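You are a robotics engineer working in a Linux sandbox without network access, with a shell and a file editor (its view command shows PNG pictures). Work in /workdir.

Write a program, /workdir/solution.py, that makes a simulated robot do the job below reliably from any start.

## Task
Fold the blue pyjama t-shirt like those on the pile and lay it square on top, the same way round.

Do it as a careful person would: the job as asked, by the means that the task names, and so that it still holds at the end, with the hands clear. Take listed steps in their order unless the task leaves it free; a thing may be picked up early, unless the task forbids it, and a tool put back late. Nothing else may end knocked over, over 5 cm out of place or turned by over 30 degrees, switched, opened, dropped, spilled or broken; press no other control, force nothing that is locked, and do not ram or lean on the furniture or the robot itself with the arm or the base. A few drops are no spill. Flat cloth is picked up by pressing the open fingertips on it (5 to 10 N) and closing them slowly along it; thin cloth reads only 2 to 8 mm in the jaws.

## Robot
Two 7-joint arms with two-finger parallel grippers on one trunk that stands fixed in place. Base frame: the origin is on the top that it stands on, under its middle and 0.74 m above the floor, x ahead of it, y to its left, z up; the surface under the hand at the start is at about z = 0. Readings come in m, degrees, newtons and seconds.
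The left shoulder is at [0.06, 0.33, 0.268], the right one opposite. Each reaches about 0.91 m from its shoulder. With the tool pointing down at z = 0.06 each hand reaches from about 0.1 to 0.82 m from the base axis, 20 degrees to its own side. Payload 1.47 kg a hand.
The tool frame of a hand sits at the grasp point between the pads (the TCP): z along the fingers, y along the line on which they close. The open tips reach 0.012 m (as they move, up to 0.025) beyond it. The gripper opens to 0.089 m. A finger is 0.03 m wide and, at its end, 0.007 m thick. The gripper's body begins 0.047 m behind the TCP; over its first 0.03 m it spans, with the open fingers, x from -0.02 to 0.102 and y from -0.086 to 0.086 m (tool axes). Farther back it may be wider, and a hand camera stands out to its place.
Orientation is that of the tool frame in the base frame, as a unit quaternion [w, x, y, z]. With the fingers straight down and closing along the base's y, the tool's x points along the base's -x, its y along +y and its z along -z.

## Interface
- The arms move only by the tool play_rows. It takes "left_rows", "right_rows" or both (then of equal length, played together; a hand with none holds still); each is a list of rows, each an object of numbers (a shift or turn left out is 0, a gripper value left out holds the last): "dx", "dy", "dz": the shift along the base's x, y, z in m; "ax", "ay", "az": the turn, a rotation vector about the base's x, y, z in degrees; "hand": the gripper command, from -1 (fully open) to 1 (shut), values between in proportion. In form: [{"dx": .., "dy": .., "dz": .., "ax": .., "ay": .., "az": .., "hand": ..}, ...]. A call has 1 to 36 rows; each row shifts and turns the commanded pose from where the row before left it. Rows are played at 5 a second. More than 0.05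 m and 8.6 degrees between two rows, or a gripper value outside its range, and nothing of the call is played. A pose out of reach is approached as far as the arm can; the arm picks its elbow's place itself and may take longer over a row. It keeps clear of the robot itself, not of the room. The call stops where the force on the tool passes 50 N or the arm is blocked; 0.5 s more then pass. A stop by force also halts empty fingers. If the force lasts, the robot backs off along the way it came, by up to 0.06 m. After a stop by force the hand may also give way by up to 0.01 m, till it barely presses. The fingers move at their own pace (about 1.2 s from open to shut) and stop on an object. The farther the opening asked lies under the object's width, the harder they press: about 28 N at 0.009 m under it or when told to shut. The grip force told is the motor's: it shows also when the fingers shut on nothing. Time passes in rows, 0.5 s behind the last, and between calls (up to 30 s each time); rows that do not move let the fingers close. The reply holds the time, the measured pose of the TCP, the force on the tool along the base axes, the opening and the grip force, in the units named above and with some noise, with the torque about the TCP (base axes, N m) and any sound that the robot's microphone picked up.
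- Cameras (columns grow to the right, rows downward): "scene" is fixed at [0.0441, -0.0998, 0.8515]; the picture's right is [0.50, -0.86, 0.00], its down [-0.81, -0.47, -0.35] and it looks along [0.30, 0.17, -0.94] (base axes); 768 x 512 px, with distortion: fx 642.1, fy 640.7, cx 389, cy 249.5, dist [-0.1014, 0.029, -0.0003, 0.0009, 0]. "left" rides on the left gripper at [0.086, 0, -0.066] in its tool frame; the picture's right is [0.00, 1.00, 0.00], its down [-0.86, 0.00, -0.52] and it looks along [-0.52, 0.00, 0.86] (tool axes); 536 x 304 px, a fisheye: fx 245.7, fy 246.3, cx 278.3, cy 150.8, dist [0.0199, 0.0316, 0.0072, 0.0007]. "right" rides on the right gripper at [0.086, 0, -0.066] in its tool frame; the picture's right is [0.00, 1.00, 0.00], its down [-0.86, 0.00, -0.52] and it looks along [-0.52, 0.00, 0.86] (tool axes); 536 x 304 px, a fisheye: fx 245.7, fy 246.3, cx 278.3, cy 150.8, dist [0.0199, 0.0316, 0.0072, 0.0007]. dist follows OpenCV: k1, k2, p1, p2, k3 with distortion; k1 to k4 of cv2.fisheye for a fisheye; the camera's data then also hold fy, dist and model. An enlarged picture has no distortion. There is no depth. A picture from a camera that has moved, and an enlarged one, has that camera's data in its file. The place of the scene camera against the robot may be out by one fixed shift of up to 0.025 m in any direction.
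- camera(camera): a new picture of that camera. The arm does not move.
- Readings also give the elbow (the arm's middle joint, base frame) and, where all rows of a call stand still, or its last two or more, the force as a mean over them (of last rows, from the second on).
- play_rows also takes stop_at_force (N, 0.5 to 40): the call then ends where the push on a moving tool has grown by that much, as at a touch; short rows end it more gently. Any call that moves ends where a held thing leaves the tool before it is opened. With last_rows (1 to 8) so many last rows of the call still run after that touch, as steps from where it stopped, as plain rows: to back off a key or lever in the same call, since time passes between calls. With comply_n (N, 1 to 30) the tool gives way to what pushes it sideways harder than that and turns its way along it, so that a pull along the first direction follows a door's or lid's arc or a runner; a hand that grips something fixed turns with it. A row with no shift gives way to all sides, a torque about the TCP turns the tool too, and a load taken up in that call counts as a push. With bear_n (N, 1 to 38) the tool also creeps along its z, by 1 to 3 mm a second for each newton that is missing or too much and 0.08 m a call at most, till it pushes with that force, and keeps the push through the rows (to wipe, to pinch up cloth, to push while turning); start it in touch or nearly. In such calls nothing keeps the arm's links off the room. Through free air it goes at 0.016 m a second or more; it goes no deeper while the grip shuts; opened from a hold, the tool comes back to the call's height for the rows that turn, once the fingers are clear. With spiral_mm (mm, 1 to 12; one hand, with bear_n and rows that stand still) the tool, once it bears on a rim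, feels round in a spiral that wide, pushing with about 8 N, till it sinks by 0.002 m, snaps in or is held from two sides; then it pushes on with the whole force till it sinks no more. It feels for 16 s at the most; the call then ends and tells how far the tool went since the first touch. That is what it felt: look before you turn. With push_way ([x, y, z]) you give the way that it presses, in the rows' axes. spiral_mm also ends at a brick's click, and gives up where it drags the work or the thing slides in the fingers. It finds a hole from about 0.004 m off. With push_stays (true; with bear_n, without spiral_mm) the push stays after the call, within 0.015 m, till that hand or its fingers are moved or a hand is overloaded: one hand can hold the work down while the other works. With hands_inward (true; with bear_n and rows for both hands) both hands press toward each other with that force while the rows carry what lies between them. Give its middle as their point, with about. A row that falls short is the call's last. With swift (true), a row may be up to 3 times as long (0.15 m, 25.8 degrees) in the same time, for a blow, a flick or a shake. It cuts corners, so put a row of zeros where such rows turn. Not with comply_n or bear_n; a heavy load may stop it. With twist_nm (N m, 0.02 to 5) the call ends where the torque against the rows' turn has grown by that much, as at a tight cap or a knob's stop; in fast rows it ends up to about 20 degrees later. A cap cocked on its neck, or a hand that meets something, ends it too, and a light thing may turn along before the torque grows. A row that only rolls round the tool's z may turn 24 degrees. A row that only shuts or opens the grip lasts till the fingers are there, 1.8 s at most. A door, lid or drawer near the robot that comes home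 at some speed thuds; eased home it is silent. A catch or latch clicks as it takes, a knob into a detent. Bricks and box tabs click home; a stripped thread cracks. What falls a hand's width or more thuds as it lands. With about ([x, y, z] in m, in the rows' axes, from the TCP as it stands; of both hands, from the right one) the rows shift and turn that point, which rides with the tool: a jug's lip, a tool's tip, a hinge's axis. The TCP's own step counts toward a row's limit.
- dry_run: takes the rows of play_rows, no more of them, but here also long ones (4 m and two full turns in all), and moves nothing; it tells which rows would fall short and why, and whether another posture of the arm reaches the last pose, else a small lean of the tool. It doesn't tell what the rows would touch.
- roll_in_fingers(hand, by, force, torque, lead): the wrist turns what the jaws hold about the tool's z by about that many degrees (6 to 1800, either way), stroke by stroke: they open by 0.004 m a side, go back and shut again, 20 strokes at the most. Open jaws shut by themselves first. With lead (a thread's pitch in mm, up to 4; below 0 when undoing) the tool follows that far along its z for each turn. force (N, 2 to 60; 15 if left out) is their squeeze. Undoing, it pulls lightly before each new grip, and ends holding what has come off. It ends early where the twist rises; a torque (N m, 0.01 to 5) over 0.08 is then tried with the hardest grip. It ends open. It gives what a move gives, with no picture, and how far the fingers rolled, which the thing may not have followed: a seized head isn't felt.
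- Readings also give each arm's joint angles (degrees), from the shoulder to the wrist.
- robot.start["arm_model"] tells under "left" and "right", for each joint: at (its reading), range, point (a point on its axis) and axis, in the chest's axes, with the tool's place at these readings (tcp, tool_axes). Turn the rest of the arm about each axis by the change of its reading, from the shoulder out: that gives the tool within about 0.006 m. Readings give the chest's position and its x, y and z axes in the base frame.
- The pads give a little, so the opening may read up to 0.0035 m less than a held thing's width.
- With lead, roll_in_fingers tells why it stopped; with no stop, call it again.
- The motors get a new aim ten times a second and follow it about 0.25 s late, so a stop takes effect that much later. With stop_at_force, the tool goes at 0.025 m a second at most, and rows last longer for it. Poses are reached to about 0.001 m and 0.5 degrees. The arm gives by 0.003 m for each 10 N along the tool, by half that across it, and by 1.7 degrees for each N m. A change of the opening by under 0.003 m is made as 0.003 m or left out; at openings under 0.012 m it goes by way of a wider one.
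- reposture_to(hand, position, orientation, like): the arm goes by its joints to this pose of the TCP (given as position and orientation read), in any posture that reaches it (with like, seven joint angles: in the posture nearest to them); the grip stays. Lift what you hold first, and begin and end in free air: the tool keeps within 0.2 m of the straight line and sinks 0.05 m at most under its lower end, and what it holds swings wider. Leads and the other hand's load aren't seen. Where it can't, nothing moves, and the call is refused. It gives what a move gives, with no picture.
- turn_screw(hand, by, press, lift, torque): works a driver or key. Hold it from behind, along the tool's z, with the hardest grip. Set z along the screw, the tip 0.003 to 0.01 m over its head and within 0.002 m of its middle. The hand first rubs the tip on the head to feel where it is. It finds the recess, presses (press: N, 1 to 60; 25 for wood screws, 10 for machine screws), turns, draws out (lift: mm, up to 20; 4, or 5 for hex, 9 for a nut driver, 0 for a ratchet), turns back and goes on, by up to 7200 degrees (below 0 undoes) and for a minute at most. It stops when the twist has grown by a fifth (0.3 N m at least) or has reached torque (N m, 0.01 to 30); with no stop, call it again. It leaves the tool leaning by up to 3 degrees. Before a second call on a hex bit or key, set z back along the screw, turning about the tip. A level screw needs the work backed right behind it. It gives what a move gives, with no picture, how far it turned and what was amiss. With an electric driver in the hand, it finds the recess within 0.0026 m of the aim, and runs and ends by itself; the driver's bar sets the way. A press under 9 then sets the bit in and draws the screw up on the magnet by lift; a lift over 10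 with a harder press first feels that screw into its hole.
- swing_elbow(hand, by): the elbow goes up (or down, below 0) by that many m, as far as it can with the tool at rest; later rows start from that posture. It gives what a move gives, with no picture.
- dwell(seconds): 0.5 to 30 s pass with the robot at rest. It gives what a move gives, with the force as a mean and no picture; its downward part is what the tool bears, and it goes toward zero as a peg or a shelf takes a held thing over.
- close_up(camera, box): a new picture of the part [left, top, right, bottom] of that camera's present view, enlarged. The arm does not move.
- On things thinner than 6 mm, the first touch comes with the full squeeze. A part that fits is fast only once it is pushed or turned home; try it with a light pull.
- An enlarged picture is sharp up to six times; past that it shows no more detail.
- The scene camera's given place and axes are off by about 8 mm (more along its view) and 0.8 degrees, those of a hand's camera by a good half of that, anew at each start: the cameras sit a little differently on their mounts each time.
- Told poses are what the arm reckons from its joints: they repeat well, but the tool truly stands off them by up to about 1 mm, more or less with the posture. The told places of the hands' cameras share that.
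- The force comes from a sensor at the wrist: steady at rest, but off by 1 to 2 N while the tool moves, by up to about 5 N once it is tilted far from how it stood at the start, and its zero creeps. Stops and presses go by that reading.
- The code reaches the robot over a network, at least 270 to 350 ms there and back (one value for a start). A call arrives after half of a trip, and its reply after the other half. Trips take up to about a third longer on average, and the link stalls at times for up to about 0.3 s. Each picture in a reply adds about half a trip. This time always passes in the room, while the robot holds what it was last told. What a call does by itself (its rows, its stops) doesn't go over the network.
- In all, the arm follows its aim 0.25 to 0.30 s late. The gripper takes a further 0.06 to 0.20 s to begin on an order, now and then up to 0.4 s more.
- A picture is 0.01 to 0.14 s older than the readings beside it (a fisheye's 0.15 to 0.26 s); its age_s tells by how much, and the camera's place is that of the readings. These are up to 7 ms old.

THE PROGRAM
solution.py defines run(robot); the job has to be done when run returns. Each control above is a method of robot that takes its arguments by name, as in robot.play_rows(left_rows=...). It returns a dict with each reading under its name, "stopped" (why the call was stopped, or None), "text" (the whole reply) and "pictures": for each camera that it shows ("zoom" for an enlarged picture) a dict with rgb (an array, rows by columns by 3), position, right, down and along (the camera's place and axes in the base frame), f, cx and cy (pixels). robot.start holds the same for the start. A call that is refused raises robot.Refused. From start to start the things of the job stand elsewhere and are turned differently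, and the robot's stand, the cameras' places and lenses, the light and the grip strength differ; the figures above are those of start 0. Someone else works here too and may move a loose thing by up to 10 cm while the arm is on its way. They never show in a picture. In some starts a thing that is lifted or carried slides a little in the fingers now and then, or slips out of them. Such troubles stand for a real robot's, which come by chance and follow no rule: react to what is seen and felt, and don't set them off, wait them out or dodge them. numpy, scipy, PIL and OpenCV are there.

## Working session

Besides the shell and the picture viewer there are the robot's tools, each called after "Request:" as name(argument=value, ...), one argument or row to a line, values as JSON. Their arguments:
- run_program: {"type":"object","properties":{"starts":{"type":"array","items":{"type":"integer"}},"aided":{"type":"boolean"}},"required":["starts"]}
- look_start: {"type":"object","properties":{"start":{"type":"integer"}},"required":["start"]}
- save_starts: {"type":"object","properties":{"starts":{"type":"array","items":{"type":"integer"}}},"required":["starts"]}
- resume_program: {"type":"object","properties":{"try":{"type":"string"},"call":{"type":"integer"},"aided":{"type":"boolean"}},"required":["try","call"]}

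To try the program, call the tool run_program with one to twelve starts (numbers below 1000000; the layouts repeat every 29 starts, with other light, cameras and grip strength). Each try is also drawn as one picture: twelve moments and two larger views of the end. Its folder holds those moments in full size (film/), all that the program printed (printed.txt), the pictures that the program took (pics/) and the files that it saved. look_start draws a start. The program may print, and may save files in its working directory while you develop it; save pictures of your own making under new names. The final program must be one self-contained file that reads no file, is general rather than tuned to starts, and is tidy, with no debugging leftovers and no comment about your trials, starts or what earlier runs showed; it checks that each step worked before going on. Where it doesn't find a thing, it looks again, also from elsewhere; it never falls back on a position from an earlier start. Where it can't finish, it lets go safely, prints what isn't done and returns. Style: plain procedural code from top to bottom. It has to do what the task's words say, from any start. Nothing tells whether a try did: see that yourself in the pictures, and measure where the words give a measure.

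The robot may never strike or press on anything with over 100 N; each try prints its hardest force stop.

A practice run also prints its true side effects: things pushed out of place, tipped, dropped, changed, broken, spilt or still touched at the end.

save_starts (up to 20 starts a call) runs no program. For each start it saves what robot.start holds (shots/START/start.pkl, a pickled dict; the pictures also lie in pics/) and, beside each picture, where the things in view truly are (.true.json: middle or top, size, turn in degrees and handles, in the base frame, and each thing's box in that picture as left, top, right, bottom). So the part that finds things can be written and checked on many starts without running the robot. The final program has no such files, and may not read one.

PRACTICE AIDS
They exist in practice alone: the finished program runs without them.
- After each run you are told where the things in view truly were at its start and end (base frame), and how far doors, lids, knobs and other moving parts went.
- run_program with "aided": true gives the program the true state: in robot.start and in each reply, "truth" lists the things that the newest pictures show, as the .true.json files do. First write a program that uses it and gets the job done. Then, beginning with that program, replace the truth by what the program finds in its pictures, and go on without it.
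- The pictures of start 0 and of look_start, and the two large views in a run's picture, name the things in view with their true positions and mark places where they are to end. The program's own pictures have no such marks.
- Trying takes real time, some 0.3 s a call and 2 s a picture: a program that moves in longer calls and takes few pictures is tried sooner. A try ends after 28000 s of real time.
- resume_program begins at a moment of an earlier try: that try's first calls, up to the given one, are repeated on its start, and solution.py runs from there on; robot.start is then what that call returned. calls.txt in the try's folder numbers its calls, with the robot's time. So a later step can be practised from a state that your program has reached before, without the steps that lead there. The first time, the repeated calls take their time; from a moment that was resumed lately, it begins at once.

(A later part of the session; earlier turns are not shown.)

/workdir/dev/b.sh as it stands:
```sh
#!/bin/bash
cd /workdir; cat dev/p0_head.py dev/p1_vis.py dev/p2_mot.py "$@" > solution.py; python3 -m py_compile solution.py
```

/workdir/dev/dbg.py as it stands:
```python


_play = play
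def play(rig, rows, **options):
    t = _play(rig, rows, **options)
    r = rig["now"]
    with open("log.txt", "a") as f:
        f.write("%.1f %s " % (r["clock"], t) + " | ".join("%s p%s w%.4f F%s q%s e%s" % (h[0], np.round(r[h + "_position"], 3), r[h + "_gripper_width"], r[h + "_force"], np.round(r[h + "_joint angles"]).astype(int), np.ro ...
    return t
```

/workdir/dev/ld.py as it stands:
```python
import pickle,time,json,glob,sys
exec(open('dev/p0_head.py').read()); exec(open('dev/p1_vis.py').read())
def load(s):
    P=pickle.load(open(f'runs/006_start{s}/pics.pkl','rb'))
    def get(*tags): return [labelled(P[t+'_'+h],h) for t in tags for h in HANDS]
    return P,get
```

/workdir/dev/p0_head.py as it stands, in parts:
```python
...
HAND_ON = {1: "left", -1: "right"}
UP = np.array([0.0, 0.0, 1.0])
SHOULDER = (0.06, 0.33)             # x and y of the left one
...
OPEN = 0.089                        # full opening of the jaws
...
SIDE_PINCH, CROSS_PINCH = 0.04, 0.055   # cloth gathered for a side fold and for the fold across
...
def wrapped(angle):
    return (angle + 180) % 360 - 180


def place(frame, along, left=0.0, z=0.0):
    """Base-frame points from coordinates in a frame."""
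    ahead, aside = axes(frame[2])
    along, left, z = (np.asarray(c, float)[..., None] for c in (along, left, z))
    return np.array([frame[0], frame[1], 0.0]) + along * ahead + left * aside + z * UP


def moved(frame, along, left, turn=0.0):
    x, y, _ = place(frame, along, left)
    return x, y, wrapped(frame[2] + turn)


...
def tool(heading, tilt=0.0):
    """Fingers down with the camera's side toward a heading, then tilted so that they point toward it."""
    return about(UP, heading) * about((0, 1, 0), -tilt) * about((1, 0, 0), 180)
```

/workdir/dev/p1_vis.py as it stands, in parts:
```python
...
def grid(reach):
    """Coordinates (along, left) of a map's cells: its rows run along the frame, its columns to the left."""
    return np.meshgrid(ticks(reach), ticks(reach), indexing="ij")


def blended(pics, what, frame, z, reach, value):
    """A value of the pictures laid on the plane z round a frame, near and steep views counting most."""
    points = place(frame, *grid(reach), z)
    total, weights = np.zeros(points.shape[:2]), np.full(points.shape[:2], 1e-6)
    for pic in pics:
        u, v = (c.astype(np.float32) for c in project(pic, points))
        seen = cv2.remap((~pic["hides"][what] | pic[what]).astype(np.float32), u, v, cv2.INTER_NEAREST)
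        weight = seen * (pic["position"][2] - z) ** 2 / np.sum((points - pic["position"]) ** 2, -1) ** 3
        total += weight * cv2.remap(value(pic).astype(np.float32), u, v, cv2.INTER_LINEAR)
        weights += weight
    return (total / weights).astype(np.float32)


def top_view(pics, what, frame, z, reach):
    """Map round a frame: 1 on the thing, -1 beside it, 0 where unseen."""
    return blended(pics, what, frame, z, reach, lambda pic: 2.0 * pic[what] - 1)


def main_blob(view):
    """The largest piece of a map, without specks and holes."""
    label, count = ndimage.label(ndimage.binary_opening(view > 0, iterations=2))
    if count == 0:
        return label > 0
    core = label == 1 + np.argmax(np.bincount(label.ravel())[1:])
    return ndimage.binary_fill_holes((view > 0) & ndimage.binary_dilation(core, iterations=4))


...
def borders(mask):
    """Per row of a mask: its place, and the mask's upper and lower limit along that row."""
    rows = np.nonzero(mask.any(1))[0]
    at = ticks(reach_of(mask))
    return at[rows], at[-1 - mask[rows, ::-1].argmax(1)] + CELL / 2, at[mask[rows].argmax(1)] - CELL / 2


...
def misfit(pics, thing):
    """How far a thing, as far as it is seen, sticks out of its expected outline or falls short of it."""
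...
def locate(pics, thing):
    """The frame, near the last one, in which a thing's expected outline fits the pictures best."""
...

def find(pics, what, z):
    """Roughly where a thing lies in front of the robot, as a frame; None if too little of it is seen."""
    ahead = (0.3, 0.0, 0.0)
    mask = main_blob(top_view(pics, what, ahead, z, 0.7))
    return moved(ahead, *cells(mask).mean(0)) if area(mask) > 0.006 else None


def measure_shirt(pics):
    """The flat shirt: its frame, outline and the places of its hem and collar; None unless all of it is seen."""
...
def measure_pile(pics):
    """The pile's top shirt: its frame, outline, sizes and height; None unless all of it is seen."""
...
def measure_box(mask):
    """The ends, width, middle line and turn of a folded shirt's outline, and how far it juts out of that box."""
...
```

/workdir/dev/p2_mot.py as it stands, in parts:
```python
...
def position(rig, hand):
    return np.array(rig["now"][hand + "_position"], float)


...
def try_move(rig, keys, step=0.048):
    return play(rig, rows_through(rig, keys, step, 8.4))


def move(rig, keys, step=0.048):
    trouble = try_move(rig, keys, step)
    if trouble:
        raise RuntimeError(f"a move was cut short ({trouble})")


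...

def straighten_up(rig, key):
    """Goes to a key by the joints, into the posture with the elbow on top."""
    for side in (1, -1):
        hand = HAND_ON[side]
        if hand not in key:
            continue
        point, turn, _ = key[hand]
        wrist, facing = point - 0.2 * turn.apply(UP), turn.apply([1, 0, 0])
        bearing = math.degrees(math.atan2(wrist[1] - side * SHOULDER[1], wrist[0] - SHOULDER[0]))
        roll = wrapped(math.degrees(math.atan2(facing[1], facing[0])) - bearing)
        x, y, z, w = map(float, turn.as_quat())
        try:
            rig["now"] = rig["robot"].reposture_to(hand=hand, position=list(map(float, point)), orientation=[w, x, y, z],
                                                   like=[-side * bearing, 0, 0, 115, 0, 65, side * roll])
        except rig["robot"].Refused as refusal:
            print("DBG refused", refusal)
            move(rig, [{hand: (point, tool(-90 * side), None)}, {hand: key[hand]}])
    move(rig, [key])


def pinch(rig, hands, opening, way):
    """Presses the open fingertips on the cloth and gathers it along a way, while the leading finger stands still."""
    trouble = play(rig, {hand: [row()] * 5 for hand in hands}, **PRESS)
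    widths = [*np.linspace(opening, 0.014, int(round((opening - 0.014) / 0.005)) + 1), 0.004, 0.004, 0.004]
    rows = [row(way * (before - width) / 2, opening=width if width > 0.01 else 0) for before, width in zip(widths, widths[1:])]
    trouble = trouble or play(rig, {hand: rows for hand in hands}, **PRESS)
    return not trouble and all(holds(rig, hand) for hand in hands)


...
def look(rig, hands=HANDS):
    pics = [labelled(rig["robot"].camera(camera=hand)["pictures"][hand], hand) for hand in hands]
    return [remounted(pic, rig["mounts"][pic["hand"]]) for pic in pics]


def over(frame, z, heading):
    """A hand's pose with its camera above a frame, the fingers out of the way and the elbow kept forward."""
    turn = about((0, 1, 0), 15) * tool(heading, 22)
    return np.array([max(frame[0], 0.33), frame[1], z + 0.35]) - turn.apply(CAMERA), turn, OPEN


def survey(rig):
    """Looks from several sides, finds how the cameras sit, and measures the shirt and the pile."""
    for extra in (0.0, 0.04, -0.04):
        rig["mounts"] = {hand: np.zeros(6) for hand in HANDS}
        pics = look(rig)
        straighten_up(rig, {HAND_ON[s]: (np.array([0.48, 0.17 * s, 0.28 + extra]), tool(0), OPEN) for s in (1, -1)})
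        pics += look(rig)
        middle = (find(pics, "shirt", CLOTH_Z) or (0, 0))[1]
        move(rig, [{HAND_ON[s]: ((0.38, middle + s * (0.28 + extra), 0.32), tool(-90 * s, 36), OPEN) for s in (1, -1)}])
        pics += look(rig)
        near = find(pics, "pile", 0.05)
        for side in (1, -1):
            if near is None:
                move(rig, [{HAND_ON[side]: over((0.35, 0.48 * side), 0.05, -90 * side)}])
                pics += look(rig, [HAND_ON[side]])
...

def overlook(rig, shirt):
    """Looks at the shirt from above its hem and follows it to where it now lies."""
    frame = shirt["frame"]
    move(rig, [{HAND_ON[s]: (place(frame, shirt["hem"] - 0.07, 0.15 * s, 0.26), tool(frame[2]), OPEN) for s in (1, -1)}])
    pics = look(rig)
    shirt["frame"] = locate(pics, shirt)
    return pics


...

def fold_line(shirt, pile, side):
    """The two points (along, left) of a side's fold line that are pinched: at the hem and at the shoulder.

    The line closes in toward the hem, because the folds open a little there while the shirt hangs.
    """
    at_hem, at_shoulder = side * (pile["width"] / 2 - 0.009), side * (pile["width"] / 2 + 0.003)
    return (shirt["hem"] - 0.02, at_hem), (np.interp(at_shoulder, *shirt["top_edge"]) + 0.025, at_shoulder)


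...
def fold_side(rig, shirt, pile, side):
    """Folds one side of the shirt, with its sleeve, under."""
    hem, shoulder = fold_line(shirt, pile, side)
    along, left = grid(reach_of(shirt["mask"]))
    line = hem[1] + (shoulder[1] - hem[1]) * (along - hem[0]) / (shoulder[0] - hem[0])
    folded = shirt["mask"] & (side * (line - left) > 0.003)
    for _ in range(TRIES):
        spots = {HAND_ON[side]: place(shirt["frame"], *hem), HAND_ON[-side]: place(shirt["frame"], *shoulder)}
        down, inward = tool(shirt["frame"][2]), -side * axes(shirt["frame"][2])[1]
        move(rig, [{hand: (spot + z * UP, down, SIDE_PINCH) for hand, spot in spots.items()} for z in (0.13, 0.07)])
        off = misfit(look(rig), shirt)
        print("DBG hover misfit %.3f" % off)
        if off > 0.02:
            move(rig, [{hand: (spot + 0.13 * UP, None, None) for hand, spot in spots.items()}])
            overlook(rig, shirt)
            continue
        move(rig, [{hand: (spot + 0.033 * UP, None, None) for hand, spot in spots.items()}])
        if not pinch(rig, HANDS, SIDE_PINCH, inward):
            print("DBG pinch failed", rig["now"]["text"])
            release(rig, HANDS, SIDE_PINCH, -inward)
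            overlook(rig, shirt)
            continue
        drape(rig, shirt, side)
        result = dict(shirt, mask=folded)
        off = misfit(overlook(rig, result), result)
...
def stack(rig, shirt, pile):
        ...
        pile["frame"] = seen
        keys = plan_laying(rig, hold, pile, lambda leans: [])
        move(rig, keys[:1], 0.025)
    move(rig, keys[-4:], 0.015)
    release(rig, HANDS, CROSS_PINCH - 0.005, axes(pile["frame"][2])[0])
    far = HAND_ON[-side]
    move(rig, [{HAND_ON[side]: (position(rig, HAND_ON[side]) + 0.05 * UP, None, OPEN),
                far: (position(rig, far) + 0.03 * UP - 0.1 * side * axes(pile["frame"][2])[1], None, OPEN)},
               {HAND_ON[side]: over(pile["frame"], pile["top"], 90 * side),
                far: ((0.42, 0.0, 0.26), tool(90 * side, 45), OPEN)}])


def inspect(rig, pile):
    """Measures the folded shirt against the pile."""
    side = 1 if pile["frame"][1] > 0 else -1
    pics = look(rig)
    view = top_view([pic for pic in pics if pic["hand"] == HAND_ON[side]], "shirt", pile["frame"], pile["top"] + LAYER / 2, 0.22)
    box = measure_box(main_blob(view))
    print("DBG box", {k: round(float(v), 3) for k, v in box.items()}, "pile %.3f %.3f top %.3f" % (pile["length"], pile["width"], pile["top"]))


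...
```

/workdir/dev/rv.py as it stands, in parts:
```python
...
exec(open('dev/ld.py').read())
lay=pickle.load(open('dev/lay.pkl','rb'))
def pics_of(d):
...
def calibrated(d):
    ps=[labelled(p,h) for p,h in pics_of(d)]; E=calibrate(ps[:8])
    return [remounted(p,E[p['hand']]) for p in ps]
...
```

View /workdir/dev/o.png

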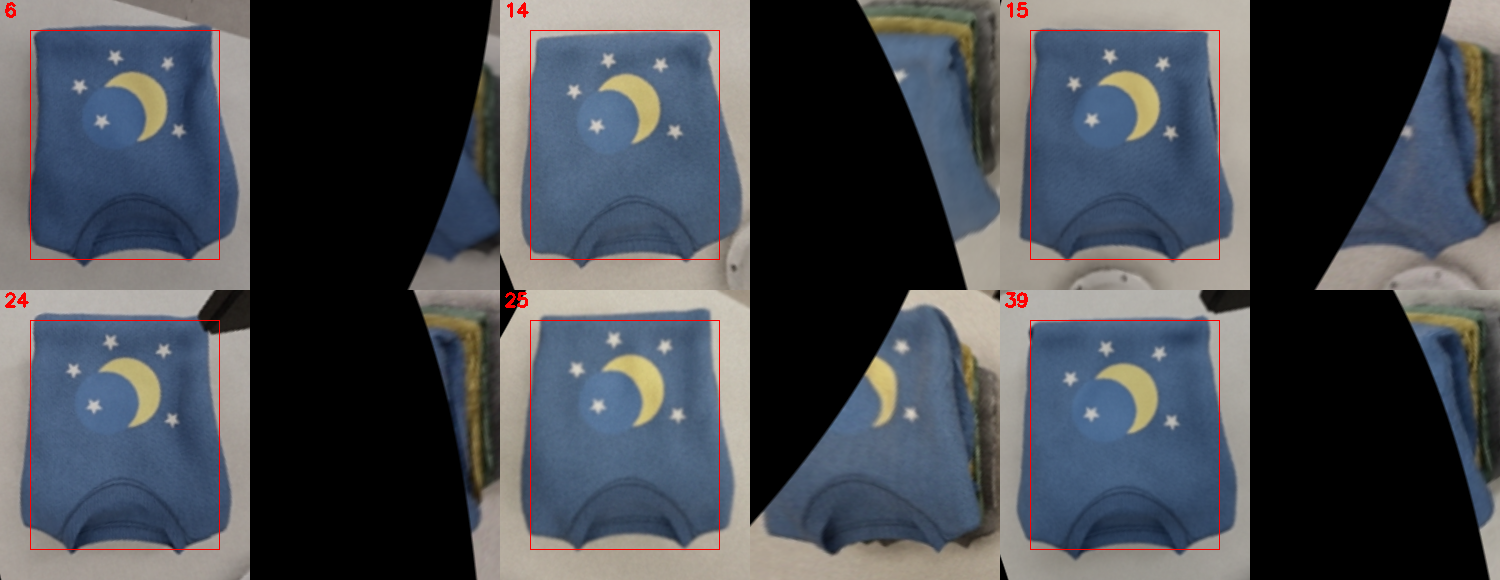

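```bash
cd /workdir
cat > dev/t12.py <<'E'
exec(open('dev/rv.py').read().split("if __name__")[0])
ims=[]
for s in (25,24,39,14):
    ps=calibrated(f'runs/008_start{s}'); shirt=measure_shirt(ps[:8]); pile=measure_pile(ps[:8])
    exec(open('dev/p2_mot.py').read())
    low=[i for i in range(8,len(ps),2) if ps[i]['position'][2]<0.2]
    side=0
    for i in range(8,len(ps)-4,2):
        pp=ps[i:i+2]
        if i in low:
            print(s,i,'misfit %.3f'%misfit(pp,shirt),'locate',np.round(np.array(locate(pp,shirt))-shirt['frame'],4))
            if s==25 and i in (8,) or s==24 and i==12:
                v=top_view(pp,'shirt',shirt['frame'],shirt['z'],0.34); im=np.uint8(np.dstack([v*127+128]*3)); im[shirt['mask']&~ndimage.binary_erosion(shirt['mask'])]=(255,0,0)
                ims.append(np.hstack([pp[0]['rgb'],pp[1]['rgb'],cv2.resize(im[::-1,::-1],(304,304))]))
            nxt=ps[i+2]
        else:
            best=[]
            for sd in ((0,),(1,),(1,-1)):
                m=measure_shirt(ps[:8])['mask'] if not best else m0
                m0=m if not best else m0
                for d in sd:
                    if d:
                        hem,sho=fold_line(shirt,pile,d); al,le=grid(0.34); m=m&(d*(hem[1]+(sho[1]-hem[1])*(al-hem[0])/(sho[0]-hem[0])-le)>0.003)
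                r=dict(shirt,mask=m); r['frame']=locate(pp,r); best.append((misfit(pp,r),len(best),r))
            shirt=min(best)[2]; shirt['z']=0.007 if min(best)[1] else 0.002
            if min(best)[1]==2:
                a,l,r=borders(main_blob(top_view(pp,'shirt',shirt['frame'],0.01,0.34))); print('   strip widths',np.round(np.interp(shirt['hem']-np.arange(.02,.42,.048),a,l-r),3))
cv2.imwrite('dev/o.png',np.vstack(ims)[...,::-1])
E
python3 dev/t12.py
```

```text
25 8 misfit 0.021 locate [-0.0011  0.0019 -0.75  ]
25 12 misfit 0.024 locate [-0.0011  0.0019 -0.75  ]
25 16 misfit 0.024 locate [-0.0011  0.0009 -0.75  ]
25 20 misfit 0.009 locate [0. 0. 0.]
25 24 misfit 0.017 locate [ 0.0025  0.0082 -0.75  ]
   strip widths [0.164 0.164 0.165 0.164 0.167 0.168 0.168 0.176 0.183]
25 28 misfit 0.011 locate [0. 0. 0.]
24 8 misfit 0.005 locate [0. 0. 0.]
24 12 misfit 0.023 locate [-0.0006  0.01    0.    ]
24 16 misfit 0.019 locate [-0.0045  0.0078  0.    ]
   strip widths [0.169 0.168 0.166 0.166 0.168 0.168 0.171 0.175 0.18 ]
24 20 misfit 0.011 locate [ 0.0021 -0.0019  0.    ]
39 8 misfit 0.006 locate [ 2.0e-04 -2.5e-03  5.0e-01]
39 12 misfit 0.019 locate [ 0.001   0.0071 -0.5   ]
   strip widths [0.168 0.168 0.172 0.174 0.176 0.178 0.181 0.188 0.19 ]
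39 16 misfit 0.013 locate [-1.0e-04  1.0e-03  2.5e-01]
14 8 misfit 0.005 locate [-0.0001  0.002   0.    ]
14 12 misfit 0.017 locate [ 0.003   0.0072 -0.5   ]
   strip widths [0.168 0.168 0.168 0.17  0.17  0.172 0.174 0.18  0.188]
14 16 misfit 0.009 locate [-0.0001  0.002   0.    ]
```

View /workdir/dev/o.png

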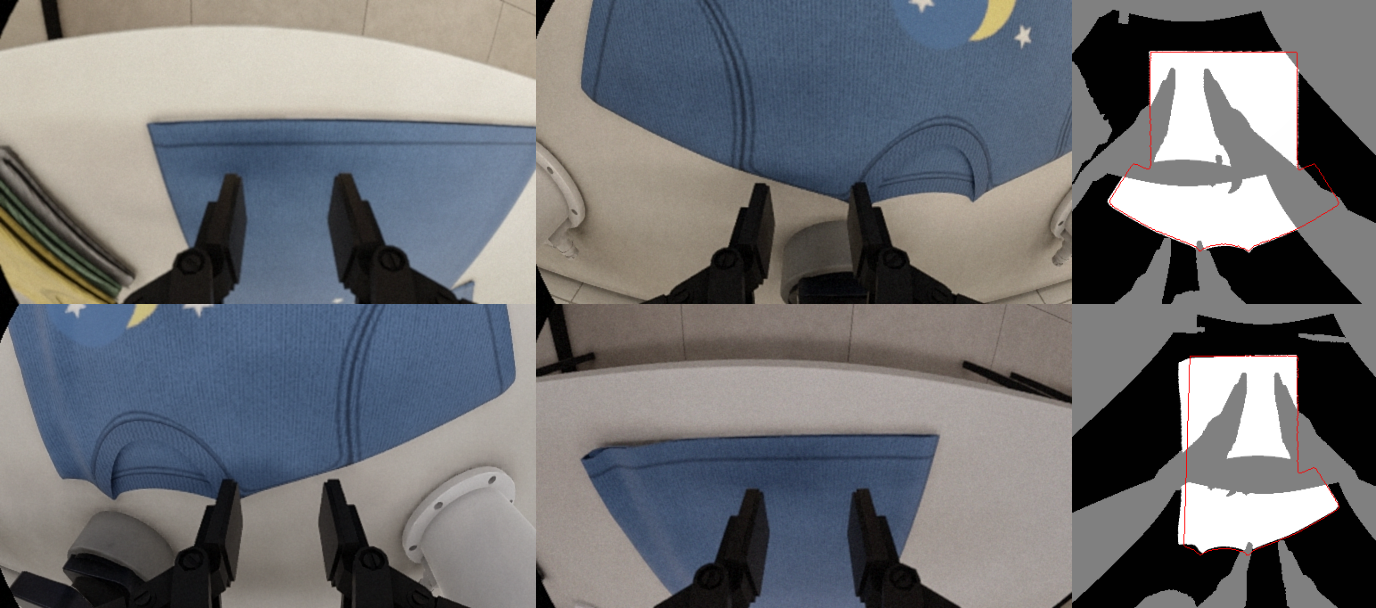

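```bash
cd /workdir; python3 - <<'E'
import re
p='dev/p1_vis.py'; s=open(p).read()
s=s.replace('''        weight = seen * (pic["position"][2] - z) ** 2 / np.sum((points - pic["position"]) ** 2, -1) ** 3
''','''        height, distance = pic["position"][2] - z, np.linalg.norm(points - pic["position"], axis=-1)
        weight = seen * (height > 0.45 * distance) * height**2 / distance**6
''')
s=s.replace('''def main_blob(view):''','''def silhouette(pics, frame, z):
    """Map of a thick folded shirt that rests at the height z: what no view from above shows to be beside it."""
    views = np.array([top_view([pic], "shirt", frame, z, 0.26) for pic in pics])
    return np.where((views == 0).all(0), 0, np.where(views == 0, 1, views).min(0))


def main_blob(view):''')
s=s.replace('''def find(pics, what, z):''','''def has_moved(pics, thing):
    x, y, heading = locate(pics, thing)
    return math.dist((x, y), thing["frame"][:2]) > 0.012 or abs(wrapped(heading - thing["frame"][2])) > 3


def find(pics, what, z):''')
open(p,'w').write(s)
p='dev/p2_mot.py'; s=open(p).read()
s=s.replace('''    at_hem, at_shoulder = side * (pile["width"] / 2 - 0.009), side * (pile["width"] / 2 + 0.003)''','''    at_hem, at_shoulder = side * (pile["width"] / 2 - INSET[0]), side * (pile["width"] / 2 - INSET[1])''')
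s=s.replace('''def fold_line(''','''INSET = [0.009, 0.007]


def fold_line(''')
s=s.replace('''        move(rig, [{hand: (spot + z * UP, down, SIDE_PINCH) for hand, spot in spots.items()} for z in (0.13, 0.07)])
        off = misfit(look(rig), shirt)
        print("DBG hover misfit %.3f" % off)
        if off > 0.02:
            move(rig, [{hand: (spot + 0.13 * UP, None, None) for hand, spot in spots.items()}])
            overlook(rig, shirt)
            continue
''','''        move(rig, [{hand: (spot + 0.13 * UP, down, SIDE_PINCH) for hand, spot in spots.items()}])
        reposture(rig, -side, spots[HAND_ON[-side]] + 0.13 * UP, down)
        move(rig, [{hand: (spot + 0.08 * UP, down, None) for hand, spot in spots.items()}])
        if not still_there(rig, shirt):
            move(rig, [{hand: (spot + 0.13 * UP, None, None) for hand, spot in spots.items()}])
            overlook(rig, shirt)
            continue
''')
a=s.index('def straighten_up'); b=s.index('def pinch')
s=s[:a]+'''def reposture(rig, side, point, turn):
    """Takes a hand to a pose by the joints, into the posture with the elbow on top; tells whether it could."""
    wrist, facing = point - 0.2 * turn.apply(UP), turn.apply([1, 0, 0])
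    bearing = math.degrees(math.atan2(wrist[1] - side * SHOULDER[1], wrist[0] - SHOULDER[0]))
    roll = wrapped(math.degrees(math.atan2(facing[1], facing[0])) - bearing)
    x, y, z, w = map(float, turn.as_quat())
    try:
        rig["now"] = rig["robot"].reposture_to(hand=HAND_ON[side], position=list(map(float, point)), orientation=[w, x, y, z],
                                               like=[-side * bearing, 0, 0, 115, 0, 65, side * roll])
    except rig["robot"].Refused as refusal:
        print("DBG refused", refusal)
        return False
    return not rig["now"]["stopped"]


'''+s[b:]
s=s.replace('''        straighten_up(rig, {HAND_ON[s]: (np.array([0.48, 0.17 * s, 0.28 + extra]), tool(0), OPEN) for s in (1, -1)})
''','''        for side in (1, -1):
            point = np.array([0.48, 0.17 * side, 0.28 + extra])
            if not reposture(rig, side, point, tool(0)):
                move(rig, [{HAND_ON[side]: (point, tool(heading), None)} for heading in (-90 * side, 0)])
''')
s=s.replace('''def overlook(rig, shirt):
    """Looks at the shirt from above its hem and follows it to where it now lies."""
''','''def still_there(rig, shirt):
    """Whether the shirt lies where it is thought to. A doubt that a look from above has cleared isn't raised again."""
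    doubted = shirt.pop("doubted", None)
    if not has_moved(look(rig), shirt):
        return True
    print("DBG doubt")
    if doubted and math.dist(doubted[:2], shirt["frame"][:2]) < 0.005:
        return True
    shirt["doubted"] = shirt["frame"]
    return False


def overlook(rig, shirt):
    """Looks at the shirt from above its hem and follows it to where it now lies."""
''')
s=s.replace('''        off = misfit(look(rig), shirt)
        print("DBG hover misfit %.3f" % off)
        if off < 0.02:
''','''        if still_there(rig, shirt):
''')
s=s.replace('''               {HAND_ON[side]: over(pile["frame"], pile["top"], 90 * side),
''','''               {HAND_ON[side]: over(moved(pile["frame"], 0.08, 0.09 * side), pile["top"], 90 * side),
''')
a=s.index('    pics = look(rig)\n    view = top_view([pic for'); b=s.index('    print("DBG box"')
s=s[:a]+'''    pics = look(rig, [HAND_ON[side]])
    move(rig, [{HAND_ON[side]: over(moved(pile["frame"], 0.1, -0.09 * side), pile["top"], 90 * side)}])
    pics += look(rig, [HAND_ON[side]])
    box = measure_box(main_blob(silhouette(pics, pile["frame"], pile["top"])))
'''+s[b:]
s=s.replace('''far: ((0.42, 0.0, 0.26), tool(90 * side, 45), OPEN)}''','''far: ((0.42, -0.05 * side, 0.26), tool(90 * side, 45), OPEN)}''')
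open(p,'w').write(s)
import pickle
lay=pickle.load(open('dev/lay.pkl','rb'))
open('dev/lay_tab.py','w').write('\nLAY = %r\n'%{k:tuple(round(float(x),3) for x in v) for k,v in lay.items()}+'''
def layout_of(pile):
    f = pile["frame"]
    return min(LAY, key=lambda k: math.dist(LAY[k][:2], f[:2]) + abs(LAY[k][2] - f[2]) * 0.002)

def truth(rig, tag):
    for c in ("left", "right", "scene"):
        for t in rig["robot"].camera(camera=c).get("truth", []):
            if "blue" in t["name"]:
                q = np.array(t["own_corners"])
                print(tag, "top_z", t["top_z"], "hem gap %.3f sleeves %.3f" % (np.linalg.norm(q[0] - q[1]), np.linalg.norm(q[2] - q[3])), "z", q[:, 2]); return
''')
E
cat > dev/x1.py <<'E'

_survey = survey
def survey(rig):
    shirt, pile = _survey(rig)
    pile["width"] = 0.178
    INSET[:] = [(0.009, 0.009), (0.005, 0.005), (0.009, 0.004), (0.013, 0.009)][layout_of(pile) % 4]
    print("INSET", INSET)
    return shirt, pile

_stack = stack
def stack(rig, shirt, pile):
    a, l, r = borders(main_blob(top_view(look(rig), "shirt", shirt["frame"], 0.01, 0.34)))
    print("strip", np.round(np.interp(shirt["hem"] - np.arange(.02, .42, .048), a, l - r), 3)); truth(rig, "strip")
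    _stack(rig, shirt, pile)

_inspect = inspect
def inspect(rig, pile):
    _inspect(rig, pile)
    f = pile["frame"]
    move(rig, [{"left": (position(rig, "left") + (0.03, 0.2, 0), None, None)}])
    try_move(rig, [{"right": (place(f, 0, -0.22, 0.1), tool(f[2] + 90, 75), None)}])
    truth(rig, "end"); look(rig, ["right"])
E
dev/b.sh dev/dbg.py dev/lay_tab.py dev/x1.py
```

```text
(no output)
```

Request:
run_program(
  starts=[0,4,20,1,5,13,2,18,26,3,19,27],
  aided=true,
)

```text
start 0: the program ran to its end; ended at 118 s after 63 calls; force stops 0; side effects: none; picture: runs/009_start0/film.png
truly, at the start (base frame, m): blue pyjama t-shirt middle [0.284, -0.05, 0.002], its own corners (two of the hem, then the upper outer ends) [[0.526, -0.2, 0.002], [0.503, 0.132, 0.002], [0.152, 0.193, 0.003], [0.187, -0.31, 0.003]], the middle of its top edge [0.081, -0.065, 0.002], 100% lying open; folded yellow t-shirt middle [0.368, 0.332, 0.052], turned 65.0 degrees; folded green t-shirt middle [0.369, 0.337, 0.031], turned 66.0 degrees; folded grey t-shirt middle [0.362, 0.332, 0.01], turned 64.0 degrees
truly, at the end (base frame, m): blue pyjama t-shirt middle [0.376, 0.329, 0.078], its own corners (two of the hem, then the upper outer ends) [[0.26, 0.322, 0.064], [0.314, 0.382, 0.085], [0.346, 0.383, 0.085], [0.338, 0.371, 0.084]], the middle of its top edge [0.274, 0.365, 0.064], 26% lying open; folded yellow t-shirt middle [0.368, 0.332, 0.052], turned 65.0 degrees; folded green t-shirt middle [0.369, 0.337, 0.031], turned 66.0 degrees; folded grey t-shirt middle [0.362, 0.332, 0.01], turned 64.0 degrees
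INSET [0.009, 0.009]
DBG [ 0.2911 -0.0484  4.    ] [  0.3684   0.3328 -23.6111]
DBG fold misfit 0.006 [ 0.2908 -0.0444  4.    ]
DBG fold misfit 0.011 [ 0.2944 -0.0451  3.25  ]
strip [0.152 0.15  0.146 0.15  0.146 0.149 0.151 0.154 0.16 ]
strip top_z 0.029 hem gap 0.041 sleeves 0.013 z [0.002 0.002 0.01  0.015]
DBG leans (35, 15)
DBG pile now [0.0008 0.0018 0.    ]
DBG box {'near': -0.119, 'far': 0.113, 'width': 0.162, 'middle': -0.002, 'turn': 2.252, 'juts': 0.013} pile 0.222 0.178 top 0.059
end top_z 0.101 hem gap 0.083 sleeves 0.014 z [0.064 0.085 0.085 0.084]

start 4: the program ran to its end; ended at 121 s after 63 calls; force stops 0; side effects: none; picture: runs/009_start4/film.png
truly, at the start (base frame, m): blue pyjama t-shirt middle [0.284, -0.05, 0.002], its own corners (two of the hem, then the upper outer ends) [[0.526, -0.2, 0.002], [0.503, 0.132, 0.002], [0.152, 0.193, 0.003], [0.187, -0.31, 0.003]], the middle of its top edge [0.081, -0.065, 0.002], 100% lying open; folded yellow t-shirt middle [0.329, 0.38, 0.052], turned 105.0 degrees; folded green t-shirt middle [0.322, 0.383, 0.031], turned 106.0 degrees; folded grey t-shirt middle [0.318, 0.374, 0.01], turned 104.0 degrees
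truly, at the end (base frame, m): blue pyjama t-shirt middle [0.339, 0.379, 0.078], its own corners (two of the hem, then the upper outer ends) [[0.264, 0.293, 0.069], [0.249, 0.392, 0.073], [0.281, 0.404, 0.09], [0.283, 0.378, 0.086]], the middle of its top edge [0.235, 0.347, 0.064], 27% lying open; folded yellow t-shirt middle [0.329, 0.38, 0.052], turned 105.0 degrees; folded green t-shirt middle [0.322, 0.383, 0.031], turned 106.0 degrees; folded grey t-shirt middle [0.318, 0.374, 0.01], turned 104.0 degrees
INSET [0.009, 0.009]
DBG [ 0.2908 -0.0488  3.8   ] [ 0.3307  0.3811 15.7288]
DBG fold misfit 0.005 [ 0.2926 -0.0446  3.8   ]
DBG fold misfit 0.011 [ 0.2951 -0.0455  3.55  ]
strip [0.157 0.152 0.149 0.149 0.15  0.15  0.148 0.152 0.154]
strip top_z 0.029 hem gap 0.016 sleeves 0.021 z [0.002 0.002 0.007 0.015]
DBG leans (35, 15)
DBG pile now [-0.0019 -0.0005  0.    ]
DBG box {'near': -0.117, 'far': 0.113, 'width': 0.18, 'middle': -0.005, 'turn': 2.559, 'juts': 0.009} pile 0.218 0.178 top 0.062
end top_z 0.103 hem gap 0.100 sleeves 0.026 z [0.069 0.073 0.09  0.086]

start 20: the program ran to its end; ended at 105 s after 54 calls; force stops 0; side effects: pj top is still touched; picture: runs/009_start20/film.png
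truly, at the start (base frame, m): blue pyjama t-shirt middle [0.284, -0.05, 0.002], its own corners (two of the hem, then the upper outer ends) [[0.526, -0.2, 0.002], [0.503, 0.132, 0.002], [0.152, 0.193, 0.003], [0.187, -0.31, 0.003]], the middle of its top edge [0.081, -0.065, 0.002], 100% lying open; folded yellow t-shirt middle [0.383, 0.34, 0.052], turned 102.0 degrees; folded green t-shirt middle [0.376, 0.341, 0.031], turned 103.0 degrees; folded grey t-shirt middle [0.372, 0.334, 0.01], turned 100.0 degrees
truly, at the end (base frame, m): blue pyjama t-shirt middle [0.267, 0.316, 0.164], its own corners (two of the hem, then the upper outer ends) [[0.274, 0.298, 0.059], [0.285, 0.335, 0.064], [0.256, 0.333, 0.11], [0.259, 0.322, 0.114]], the middle of its top edge [0.227, 0.316, 0.06], 10% lying open; folded yellow t-shirt middle [0.383, 0.34, 0.052], turned 102.0 degrees; folded green t-shirt middle [0.376, 0.341, 0.031], turned 103.0 degrees; folded grey t-shirt middle [0.372, 0.334, 0.01], turned 100.0 degrees
INSET [0.009, 0.009]
DBG [ 0.2913 -0.0495  4.    ] [ 0.382   0.3395 12.4994]
DBG fold misfit 0.003 [ 0.2923 -0.0424  3.25  ]
DBG fold misfit 0.009 [ 0.2964 -0.0441  3.25  ]
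strip [0.15  0.146 0.145 0.146 0.146 0.146 0.146 0.153 0.154]
strip top_z 0.028 hem gap 0.019 sleeves 0.010 z [0.002 0.002 0.01  0.015]
DBG leans (35, 15)
DBG pile now [-0.0004  0.002   0.    ]
Not done: a move was cut short (right hand out of reach, approached as far as the arm can: row 4 (row 4: joint 1 at its end (1 is at the shoulder); short by 0.003 m and 0.0 degrees))

start 1: the program ran to its end; ended at 119 s after 63 calls; force stops 0; side effects: none; picture: runs/009_start1/film.png
truly, at the start (base frame, m): blue pyjama t-shirt middle [0.284, -0.05, 0.002], its own corners (two of the hem, then the upper outer ends) [[0.526, -0.2, 0.002], [0.503, 0.132, 0.002], [0.152, 0.193, 0.003], [0.187, -0.31, 0.003]], the middle of its top edge [0.081, -0.065, 0.002], 100% lying open; folded yellow t-shirt middle [0.34, 0.421, 0.052], turned 88.0 degrees; folded green t-shirt middle [0.337, 0.429, 0.031], turned 89.0 degrees; folded grey t-shirt middle [0.331, 0.425, 0.01], turned 86.0 degrees
truly, at the end (base frame, m): blue pyjama t-shirt middle [0.349, 0.42, 0.077], its own corners (two of the hem, then the upper outer ends) [[0.251, 0.366, 0.067], [0.263, 0.457, 0.077], [0.296, 0.426, 0.091], [0.287, 0.456, 0.094]], the middle of its top edge [0.242, 0.415, 0.064], 27% lying open; folded yellow t-shirt middle [0.34, 0.421, 0.052], turned 88.0 degrees; folded green t-shirt middle [0.337, 0.429, 0.031], turned 89.0 degrees; folded grey t-shirt middle [0.331, 0.425, 0.01], turned 86.0 degrees
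INSET [0.005, 0.005]
DBG [ 0.2913 -0.0495  3.8   ] [ 0.3416  0.4221 -1.3367]
DBG fold misfit 0.005 [ 0.2921 -0.046   4.3   ]
DBG fold misfit 0.011 [ 0.2921 -0.046   4.3   ]
strip [0.169 0.166 0.166 0.166 0.165 0.164 0.161 0.163 0.162]
strip top_z 0.025 hem gap 0.039 sleeves 0.035 z [0.002 0.001 0.016 0.005]
DBG leans (35, 15)
DBG pile now [-0.002  0.002  0.   ]
DBG box {'near': -0.119, 'far': 0.113, 'width': 0.178, 'middle': -0.0, 'turn': 2.833, 'juts': 0.012} pile 0.220 0.178 top 0.061
end top_z 0.101 hem gap 0.092 sleeves 0.031 z [0.067 0.077 0.091 0.094]

start 5: the program ran to its end; ended at 123 s after 63 calls; force stops 0; side effects: none; picture: runs/009_start5/film.png
truly, at the start (base frame, m): blue pyjama t-shirt middle [0.284, -0.05, 0.002], its own corners (two of the hem, then the upper outer ends) [[0.526, -0.2, 0.002], [0.503, 0.132, 0.002], [0.152, 0.193, 0.003], [0.187, -0.31, 0.003]], the middle of its top edge [0.081, -0.065, 0.002], 100% lying open; folded yellow t-shirt middle [0.304, 0.38, 0.052], turned 100.0 degrees; folded green t-shirt middle [0.298, 0.381, 0.031], turned 101.0 degrees; folded grey t-shirt middle [0.293, 0.374, 0.01], turned 98.0 degrees
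truly, at the end (base frame, m): blue pyjama t-shirt middle [0.309, 0.378, 0.076], its own corners (two of the hem, then the upper outer ends) [[0.228, 0.316, 0.067], [0.224, 0.395, 0.079], [0.265, 0.351, 0.08], [0.233, 0.387, 0.078]], the middle of its top edge [0.2, 0.35, 0.064], 28% lying open; folded yellow t-shirt middle [0.304, 0.38, 0.052], turned 100.0 degrees; folded green t-shirt middle [0.298, 0.381, 0.031], turned 101.0 degrees; folded grey t-shirt middle [0.293, 0.374, 0.01], turned 98.0 degrees
INSET [0.005, 0.005]
DBG [ 0.2915 -0.049   3.8   ] [ 0.3042  0.3813 10.4474]
DBG fold misfit 0.005 [ 0.2914 -0.0405  3.05  ]
DBG fold misfit 0.012 [ 0.2929 -0.0394  3.55  ]
strip [0.162 0.162 0.162 0.16  0.16  0.158 0.158 0.157 0.158]
strip top_z 0.029 hem gap 0.050 sleeves 0.041 z [0.002 0.002 0.011 0.005]
DBG leans (35, 15)
DBG pile now [0. 0. 0.]
DBG box {'near': -0.123, 'far': 0.111, 'width': 0.186, 'middle': -0.005, 'turn': 2.187, 'juts': 0.015} pile 0.220 0.178 top 0.057
end top_z 0.098 hem gap 0.080 sleeves 0.048 z [0.067 0.079 0.08  0.078]

start 13: the program ran to its end; ended at 121 s after 63 calls; force stops 0; side effects: none; picture: runs/009_start13/film.png
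truly, at the start (base frame, m): blue pyjama t-shirt middle [0.284, -0.05, 0.002], its own corners (two of the hem, then the upper outer ends) [[0.526, -0.2, 0.002], [0.503, 0.132, 0.002], [0.152, 0.193, 0.003], [0.187, -0.31, 0.003]], the middle of its top edge [0.081, -0.065, 0.002], 100% lying open; folded yellow t-shirt middle [0.304, 0.353, 0.052], turned 86.0 degrees; folded green t-shirt middle [0.301, 0.362, 0.031], turned 87.0 degrees; folded grey t-shirt middle [0.296, 0.359, 0.01], turned 85.0 degrees
truly, at the end (base frame, m): blue pyjama t-shirt middle [0.312, 0.351, 0.077], its own corners (two of the hem, then the upper outer ends) [[0.214, 0.301, 0.067], [0.232, 0.387, 0.074], [0.259, 0.34, 0.076], [0.242, 0.374, 0.082]], the middle of its top edge [0.2, 0.345, 0.064], 28% lying open; folded yellow t-shirt middle [0.304, 0.353, 0.052], turned 86.0 degrees; folded green t-shirt middle [0.301, 0.362, 0.031], turned 87.0 degrees; folded grey t-shirt middle [0.296, 0.359, 0.01], turned 85.0 degrees
INSET [0.005, 0.005]
DBG [ 0.2906 -0.0494  3.8   ] [ 0.305   0.3556 -1.9688]
DBG fold misfit 0.005 [ 0.2923 -0.0453  3.8   ]
DBG fold misfit 0.010 [ 0.2943 -0.0451  3.8   ]
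strip [0.166 0.166 0.165 0.166 0.166 0.166 0.162 0.166 0.166]
strip top_z 0.023 hem gap 0.039 sleeves 0.057 z [0.002 0.002 0.011 0.005]
DBG leans (35, 15)
DBG pile now [-0.0001 -0.002   0.    ]
DBG box {'near': -0.123, 'far': 0.113, 'width': 0.181, 'middle': -0.005, 'turn': 3.147, 'juts': 0.014} pile 0.224 0.178 top 0.057
end top_z 0.1 hem gap 0.088 sleeves 0.038 z [0.067 0.074 0.076 0.082]

start 2: the program ran to its end; ended at 121 s after 63 calls; force stops 0; side effects: none; picture: runs/009_start2/film.png
truly, at the start (base frame, m): blue pyjama t-shirt middle [0.284, -0.05, 0.002], its own corners (two of the hem, then the upper outer ends) [[0.526, -0.2, 0.002], [0.503, 0.132, 0.002], [0.152, 0.193, 0.003], [0.187, -0.31, 0.003]], the middle of its top edge [0.081, -0.065, 0.002], 100% lying open; folded yellow t-shirt middle [0.366, 0.33, 0.052], turned 74.0 degrees; folded green t-shirt middle [0.365, 0.342, 0.031], turned 75.0 degrees; folded grey t-shirt middle [0.358, 0.336, 0.01], turned 73.0 degrees
truly, at the end (base frame, m): blue pyjama t-shirt middle [0.367, 0.329, 0.075], its own corners (two of the hem, then the upper outer ends) [[0.263, 0.3, 0.067], [0.291, 0.385, 0.07], [0.308, 0.324, 0.07], [0.286, 0.359, 0.069]], the middle of its top edge [0.264, 0.37, 0.064], 29% lying open; folded yellow t-shirt middle [0.366, 0.33, 0.052], turned 74.0 degrees; folded green t-shirt middle [0.365, 0.342, 0.031], turned 75.0 degrees; folded grey t-shirt middle [0.358, 0.336, 0.01], turned 73.0 degrees
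INSET [0.009, 0.004]
DBG [ 0.2905 -0.0485  3.8   ] [  0.3671   0.3308 -14.3581]
DBG fold misfit 0.006 [ 0.2921 -0.0424  3.8   ]
DBG fold misfit 0.010 [ 0.2961 -0.0421  3.8   ]
strip [0.158 0.156 0.158 0.158 0.16  0.159 0.161 0.16  0.162]
strip top_z 0.023 hem gap 0.025 sleeves 0.069 z [0.002 0.002 0.01  0.009]
DBG leans (35, 15)
DBG pile now [-0.0019  0.0005  0.    ]
DBG box {'near': -0.129, 'far': 0.105, 'width': 0.186, 'middle': -0.0, 'turn': 0.208, 'juts': 0.021} pile 0.220 0.178 top 0.059
end top_z 0.101 hem gap 0.090 sleeves 0.041 z [0.067 0.07  0.07  0.069]

start 18: the program ran to its end; ended at 123 s after 65 calls; force stops 0; side effects: none; picture: runs/009_start18/film.png
truly, at the start (base frame, m): blue pyjama t-shirt middle [0.284, -0.05, 0.002], its own corners (two of the hem, then the upper outer ends) [[0.526, -0.2, 0.002], [0.503, 0.132, 0.002], [0.152, 0.193, 0.003], [0.187, -0.31, 0.003]], the middle of its top edge [0.081, -0.065, 0.002], 100% lying open; folded yellow t-shirt middle [0.331, 0.43, 0.052], turned 106.0 degrees
truly, at the end (base frame, m): blue pyjama t-shirt middle [0.336, 0.432, 0.077], its own corners (two of the hem, then the upper outer ends) [[0.261, 0.346, 0.067], [0.248, 0.439, 0.081], [0.3, 0.421, 0.088], [0.26, 0.448, 0.089]], the middle of its top edge [0.23, 0.399, 0.064], 27% lying open; folded yellow t-shirt middle [0.331, 0.43, 0.052], turned 106.0 degrees; folded green t-shirt middle [0.325, 0.434, 0.031], turned 107.0 degrees; folded grey t-shirt middle [0.321, 0.425, 0.01], turned 105.0 degrees
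INSET [0.009, 0.004]
DBG [ 0.2896 -0.0496  3.6   ] [ 0.3308  0.4307 17.185 ]
DBG fold misfit 0.003 [ 0.2894 -0.0456  3.6   ]
DBG fold misfit 0.010 [ 0.2918 -0.044   3.1   ]
strip [0.157 0.16  0.162 0.164 0.162 0.163 0.164 0.165 0.165]
strip top_z 0.022 hem gap 0.021 sleeves 0.046 z [0.002 0.002 0.011 0.006]
DBG no (35, 15) right hand would fall short: row 7, 8, 9 (row 7: the arm is stretched; short by 0.029 m and 3.0 degrees; no clear posture reaches the last pose from here)
DBG leans (35, 0)
DBG pile now [-0.0011 -0.0014 -0.75  ]
DBG box {'near': -0.123, 'far': 0.111, 'width': 0.176, 'middle': 0.001, 'turn': 2.284, 'juts': 0.014} pile 0.220 0.178 top 0.061
end top_z 0.099 hem gap 0.095 sleeves 0.048 z [0.067 0.081 0.088 0.089]

start 26: the program ran to its end; ended at 122 s after 63 calls; force stops 0; side effects: none; picture: runs/009_start26/film.png
truly, at the start (base frame, m): blue pyjama t-shirt middle [0.284, -0.05, 0.002], its own corners (two of the hem, then the upper outer ends) [[0.526, -0.2, 0.002], [0.503, 0.132, 0.002], [0.152, 0.193, 0.003], [0.187, -0.31, 0.003]], the middle of its top edge [0.081, -0.065, 0.002], 100% lying open; folded yellow t-shirt middle [0.345, 0.353, 0.052], turned 92.0 degrees; folded green t-shirt middle [0.339, 0.357, 0.031], turned 93.0 degrees; folded grey t-shirt middle [0.335, 0.353, 0.01], turned 91.0 degrees
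truly, at the end (base frame, m): blue pyjama t-shirt middle [0.354, 0.354, 0.077], its own corners (two of the hem, then the upper outer ends) [[0.261, 0.322, 0.068], [0.283, 0.376, 0.08], [0.299, 0.338, 0.078], [0.273, 0.376, 0.081]], the middle of its top edge [0.245, 0.353, 0.064], 28% lying open; folded yellow t-shirt middle [0.346, 0.353, 0.052], turned 92.0 degrees; folded green t-shirt middle [0.339, 0.357, 0.031], turned 93.0 degrees; folded grey t-shirt middle [0.335, 0.353, 0.01], turned 91.0 degrees
INSET [0.009, 0.004]
DBG [ 0.29   -0.0498  3.8   ] [0.3465 0.353  2.7976]
DBG fold misfit 0.003 [ 0.2916 -0.0447  3.55  ]
DBG fold misfit 0.011 [ 0.2913 -0.0472  4.3   ]
strip [0.16  0.16  0.162 0.163 0.162 0.16  0.158 0.162 0.162]
strip top_z 0.024 hem gap 0.018 sleeves 0.059 z [0.002 0.001 0.01  0.005]
DBG leans (35, 15)
DBG pile now [-0.002  -0.0001  0.    ]
DBG box {'near': -0.119, 'far': 0.111, 'width': 0.178, 'middle': 0.001, 'turn': 2.091, 'juts': 0.017} pile 0.218 0.178 top 0.061
end top_z 0.098 hem gap 0.060 sleeves 0.046 z [0.068 0.08  0.078 0.081]

start 3: the program ran to its end; ended at 121 s after 63 calls; force stops 0; side effects: none; picture: runs/009_start3/film.png
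truly, at the start (base frame, m): blue pyjama t-shirt middle [0.284, -0.05, 0.002], its own corners (two of the hem, then the upper outer ends) [[0.526, -0.2, 0.002], [0.503, 0.132, 0.002], [0.152, 0.193, 0.003], [0.187, -0.31, 0.003]], the middle of its top edge [0.081, -0.065, 0.002], 100% lying open; folded yellow t-shirt middle [0.335, 0.382, 0.052], turned 80.0 degrees; folded green t-shirt middle [0.333, 0.396, 0.031], turned 81.0 degrees; folded grey t-shirt middle [0.327, 0.39, 0.01], turned 78.0 degrees
truly, at the end (base frame, m): blue pyjama t-shirt middle [0.344, 0.385, 0.077], its own corners (two of the hem, then the upper outer ends) [[0.246, 0.376, 0.072], [0.265, 0.416, 0.083], [0.321, 0.424, 0.084], [0.295, 0.411, 0.083]], the middle of its top edge [0.238, 0.4, 0.064], 25% lying open; folded yellow t-shirt middle [0.335, 0.382, 0.052], turned 80.0 degrees; folded green t-shirt middle [0.333, 0.396, 0.031], turned 81.0 degrees; folded grey t-shirt middle [0.327, 0.39, 0.01], turned 78.0 degrees
INSET [0.013, 0.009]
DBG [ 0.2904 -0.0492  3.8   ] [ 0.3357  0.3817 -9.1506]
DBG fold misfit 0.005 [ 0.2921 -0.045   3.8   ]
DBG fold misfit 0.011 [ 0.2941 -0.0449  4.55  ]
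strip [0.154 0.15  0.146 0.146 0.146 0.146 0.145 0.15  0.154]
strip top_z 0.03 hem gap 0.010 sleeves 0.022 z [0.005 0.001 0.011 0.011]
DBG leans (35, 15)
DBG pile now [-0.0017  0.0023  0.    ]
DBG box {'near': -0.119, 'far': 0.113, 'width': 0.166, 'middle': 0.004, 'turn': -3.417, 'juts': 0.014} pile 0.222 0.178 top 0.059
end top_z 0.103 hem gap 0.046 sleeves 0.029 z [0.072 0.083 0.084 0.083]

start 19: the program ran to its end; ended at 124 s after 63 calls; force stops 0; side effects: none; picture: runs/009_start19/film.png
truly, at the start (base frame, m): blue pyjama t-shirt middle [0.284, -0.05, 0.002], its own corners (two of the hem, then the upper outer ends) [[0.526, -0.2, 0.002], [0.503, 0.132, 0.002], [0.152, 0.193, 0.003], [0.187, -0.31, 0.003]], the middle of its top edge [0.081, -0.065, 0.002], 100% lying open; folded yellow t-shirt middle [0.33, 0.331, 0.052], turned 83.0 degrees; folded green t-shirt middle [0.327, 0.343, 0.031], turned 84.0 degrees; folded grey t-shirt middle [0.322, 0.339, 0.01], turned 81.0 degrees
truly, at the end (base frame, m): blue pyjama t-shirt middle [0.333, 0.327, 0.079], its own corners (two of the hem, then the upper outer ends) [[0.238, 0.287, 0.067], [0.243, 0.376, 0.069], [0.307, 0.349, 0.092], [0.271, 0.358, 0.081]], the middle of its top edge [0.228, 0.324, 0.064], 26% lying open; folded yellow t-shirt middle [0.33, 0.331, 0.052], turned 83.0 degrees; folded green t-shirt middle [0.327, 0.343, 0.031], turned 84.0 degrees; folded grey t-shirt middle [0.322, 0.339, 0.01], turned 81.0 degrees
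INSET [0.013, 0.009]
DBG [ 0.2911 -0.0508  3.8   ] [ 0.3311  0.3315 -5.8024]
DBG fold misfit 0.003 [ 0.2927 -0.0447  3.3   ]
DBG fold misfit 0.008 [ 0.2962 -0.0455  3.8   ]
strip [0.154 0.152 0.152 0.15  0.15  0.146 0.146 0.152 0.158]
strip top_z 0.027 hem gap 0.008 sleeves 0.012 z [0.005 0.002 0.011 0.013]
DBG leans (35, 15)
DBG pile now [ 0.002  -0.0002  0.    ]
DBG box {'near': -0.121, 'far': 0.109, 'width': 0.17, 'middle': -0.005, 'turn': 4.589, 'juts': 0.016} pile 0.222 0.178 top 0.059
end top_z 0.105 hem gap 0.089 sleeves 0.039 z [0.067 0.069 0.092 0.081]

start 27: the program ran to its end; ended at 120 s after 63 calls; force stops 0; side effects: none; picture: runs/009_start27/film.png
truly, at the start (base frame, m): blue pyjama t-shirt middle [0.284, -0.05, 0.002], its own corners (two of the hem, then the upper outer ends) [[0.526, -0.2, 0.002], [0.503, 0.132, 0.002], [0.152, 0.193, 0.003], [0.187, -0.31, 0.003]], the middle of its top edge [0.081, -0.065, 0.002], 100% lying open; folded yellow t-shirt middle [0.283, 0.365, 0.052], turned 69.0 degrees; folded green t-shirt middle [0.283, 0.373, 0.031], turned 71.0 degrees; folded grey t-shirt middle [0.276, 0.368, 0.01], turned 68.0 degrees
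truly, at the end (base frame, m): blue pyjama t-shirt middle [0.281, 0.365, 0.077], its own corners (two of the hem, then the upper outer ends) [[0.193, 0.37, 0.07], [0.206, 0.419, 0.073], [0.25, 0.408, 0.1], [0.218, 0.4, 0.072]], the middle of its top edge [0.173, 0.396, 0.062], 27% lying open; folded yellow t-shirt middle [0.283, 0.365, 0.052], turned 69.0 degrees; folded green t-shirt middle [0.283, 0.373, 0.031], turned 71.0 degrees; folded grey t-shirt middle [0.276, 0.368, 0.01], turned 68.0 degrees
INSET [0.013, 0.009]
DBG [ 0.2922 -0.0515  4.2   ] [  0.2827   0.3628 -18.9575]
DBG fold misfit 0.005 [ 0.2923 -0.0464  3.95  ]
DBG fold misfit 0.011 [ 0.2978 -0.0466  4.45  ]
strip [0.153 0.155 0.154 0.154 0.154 0.15  0.149 0.152 0.152]
strip top_z 0.033 hem gap 0.011 sleeves 0.035 z [0.004 0.002 0.029 0.015]
DBG leans (35, 15)
DBG pile now [0.0013 0.0038 0.    ]
DBG box {'near': -0.131, 'far': 0.103, 'width': 0.172, 'middle': -0.004, 'turn': 1.951, 'juts': 0.02} pile 0.222 0.178 top 0.055
end top_z 0.105 hem gap 0.051 sleeves 0.043 z [0.07  0.073 0.1   0.072]
```

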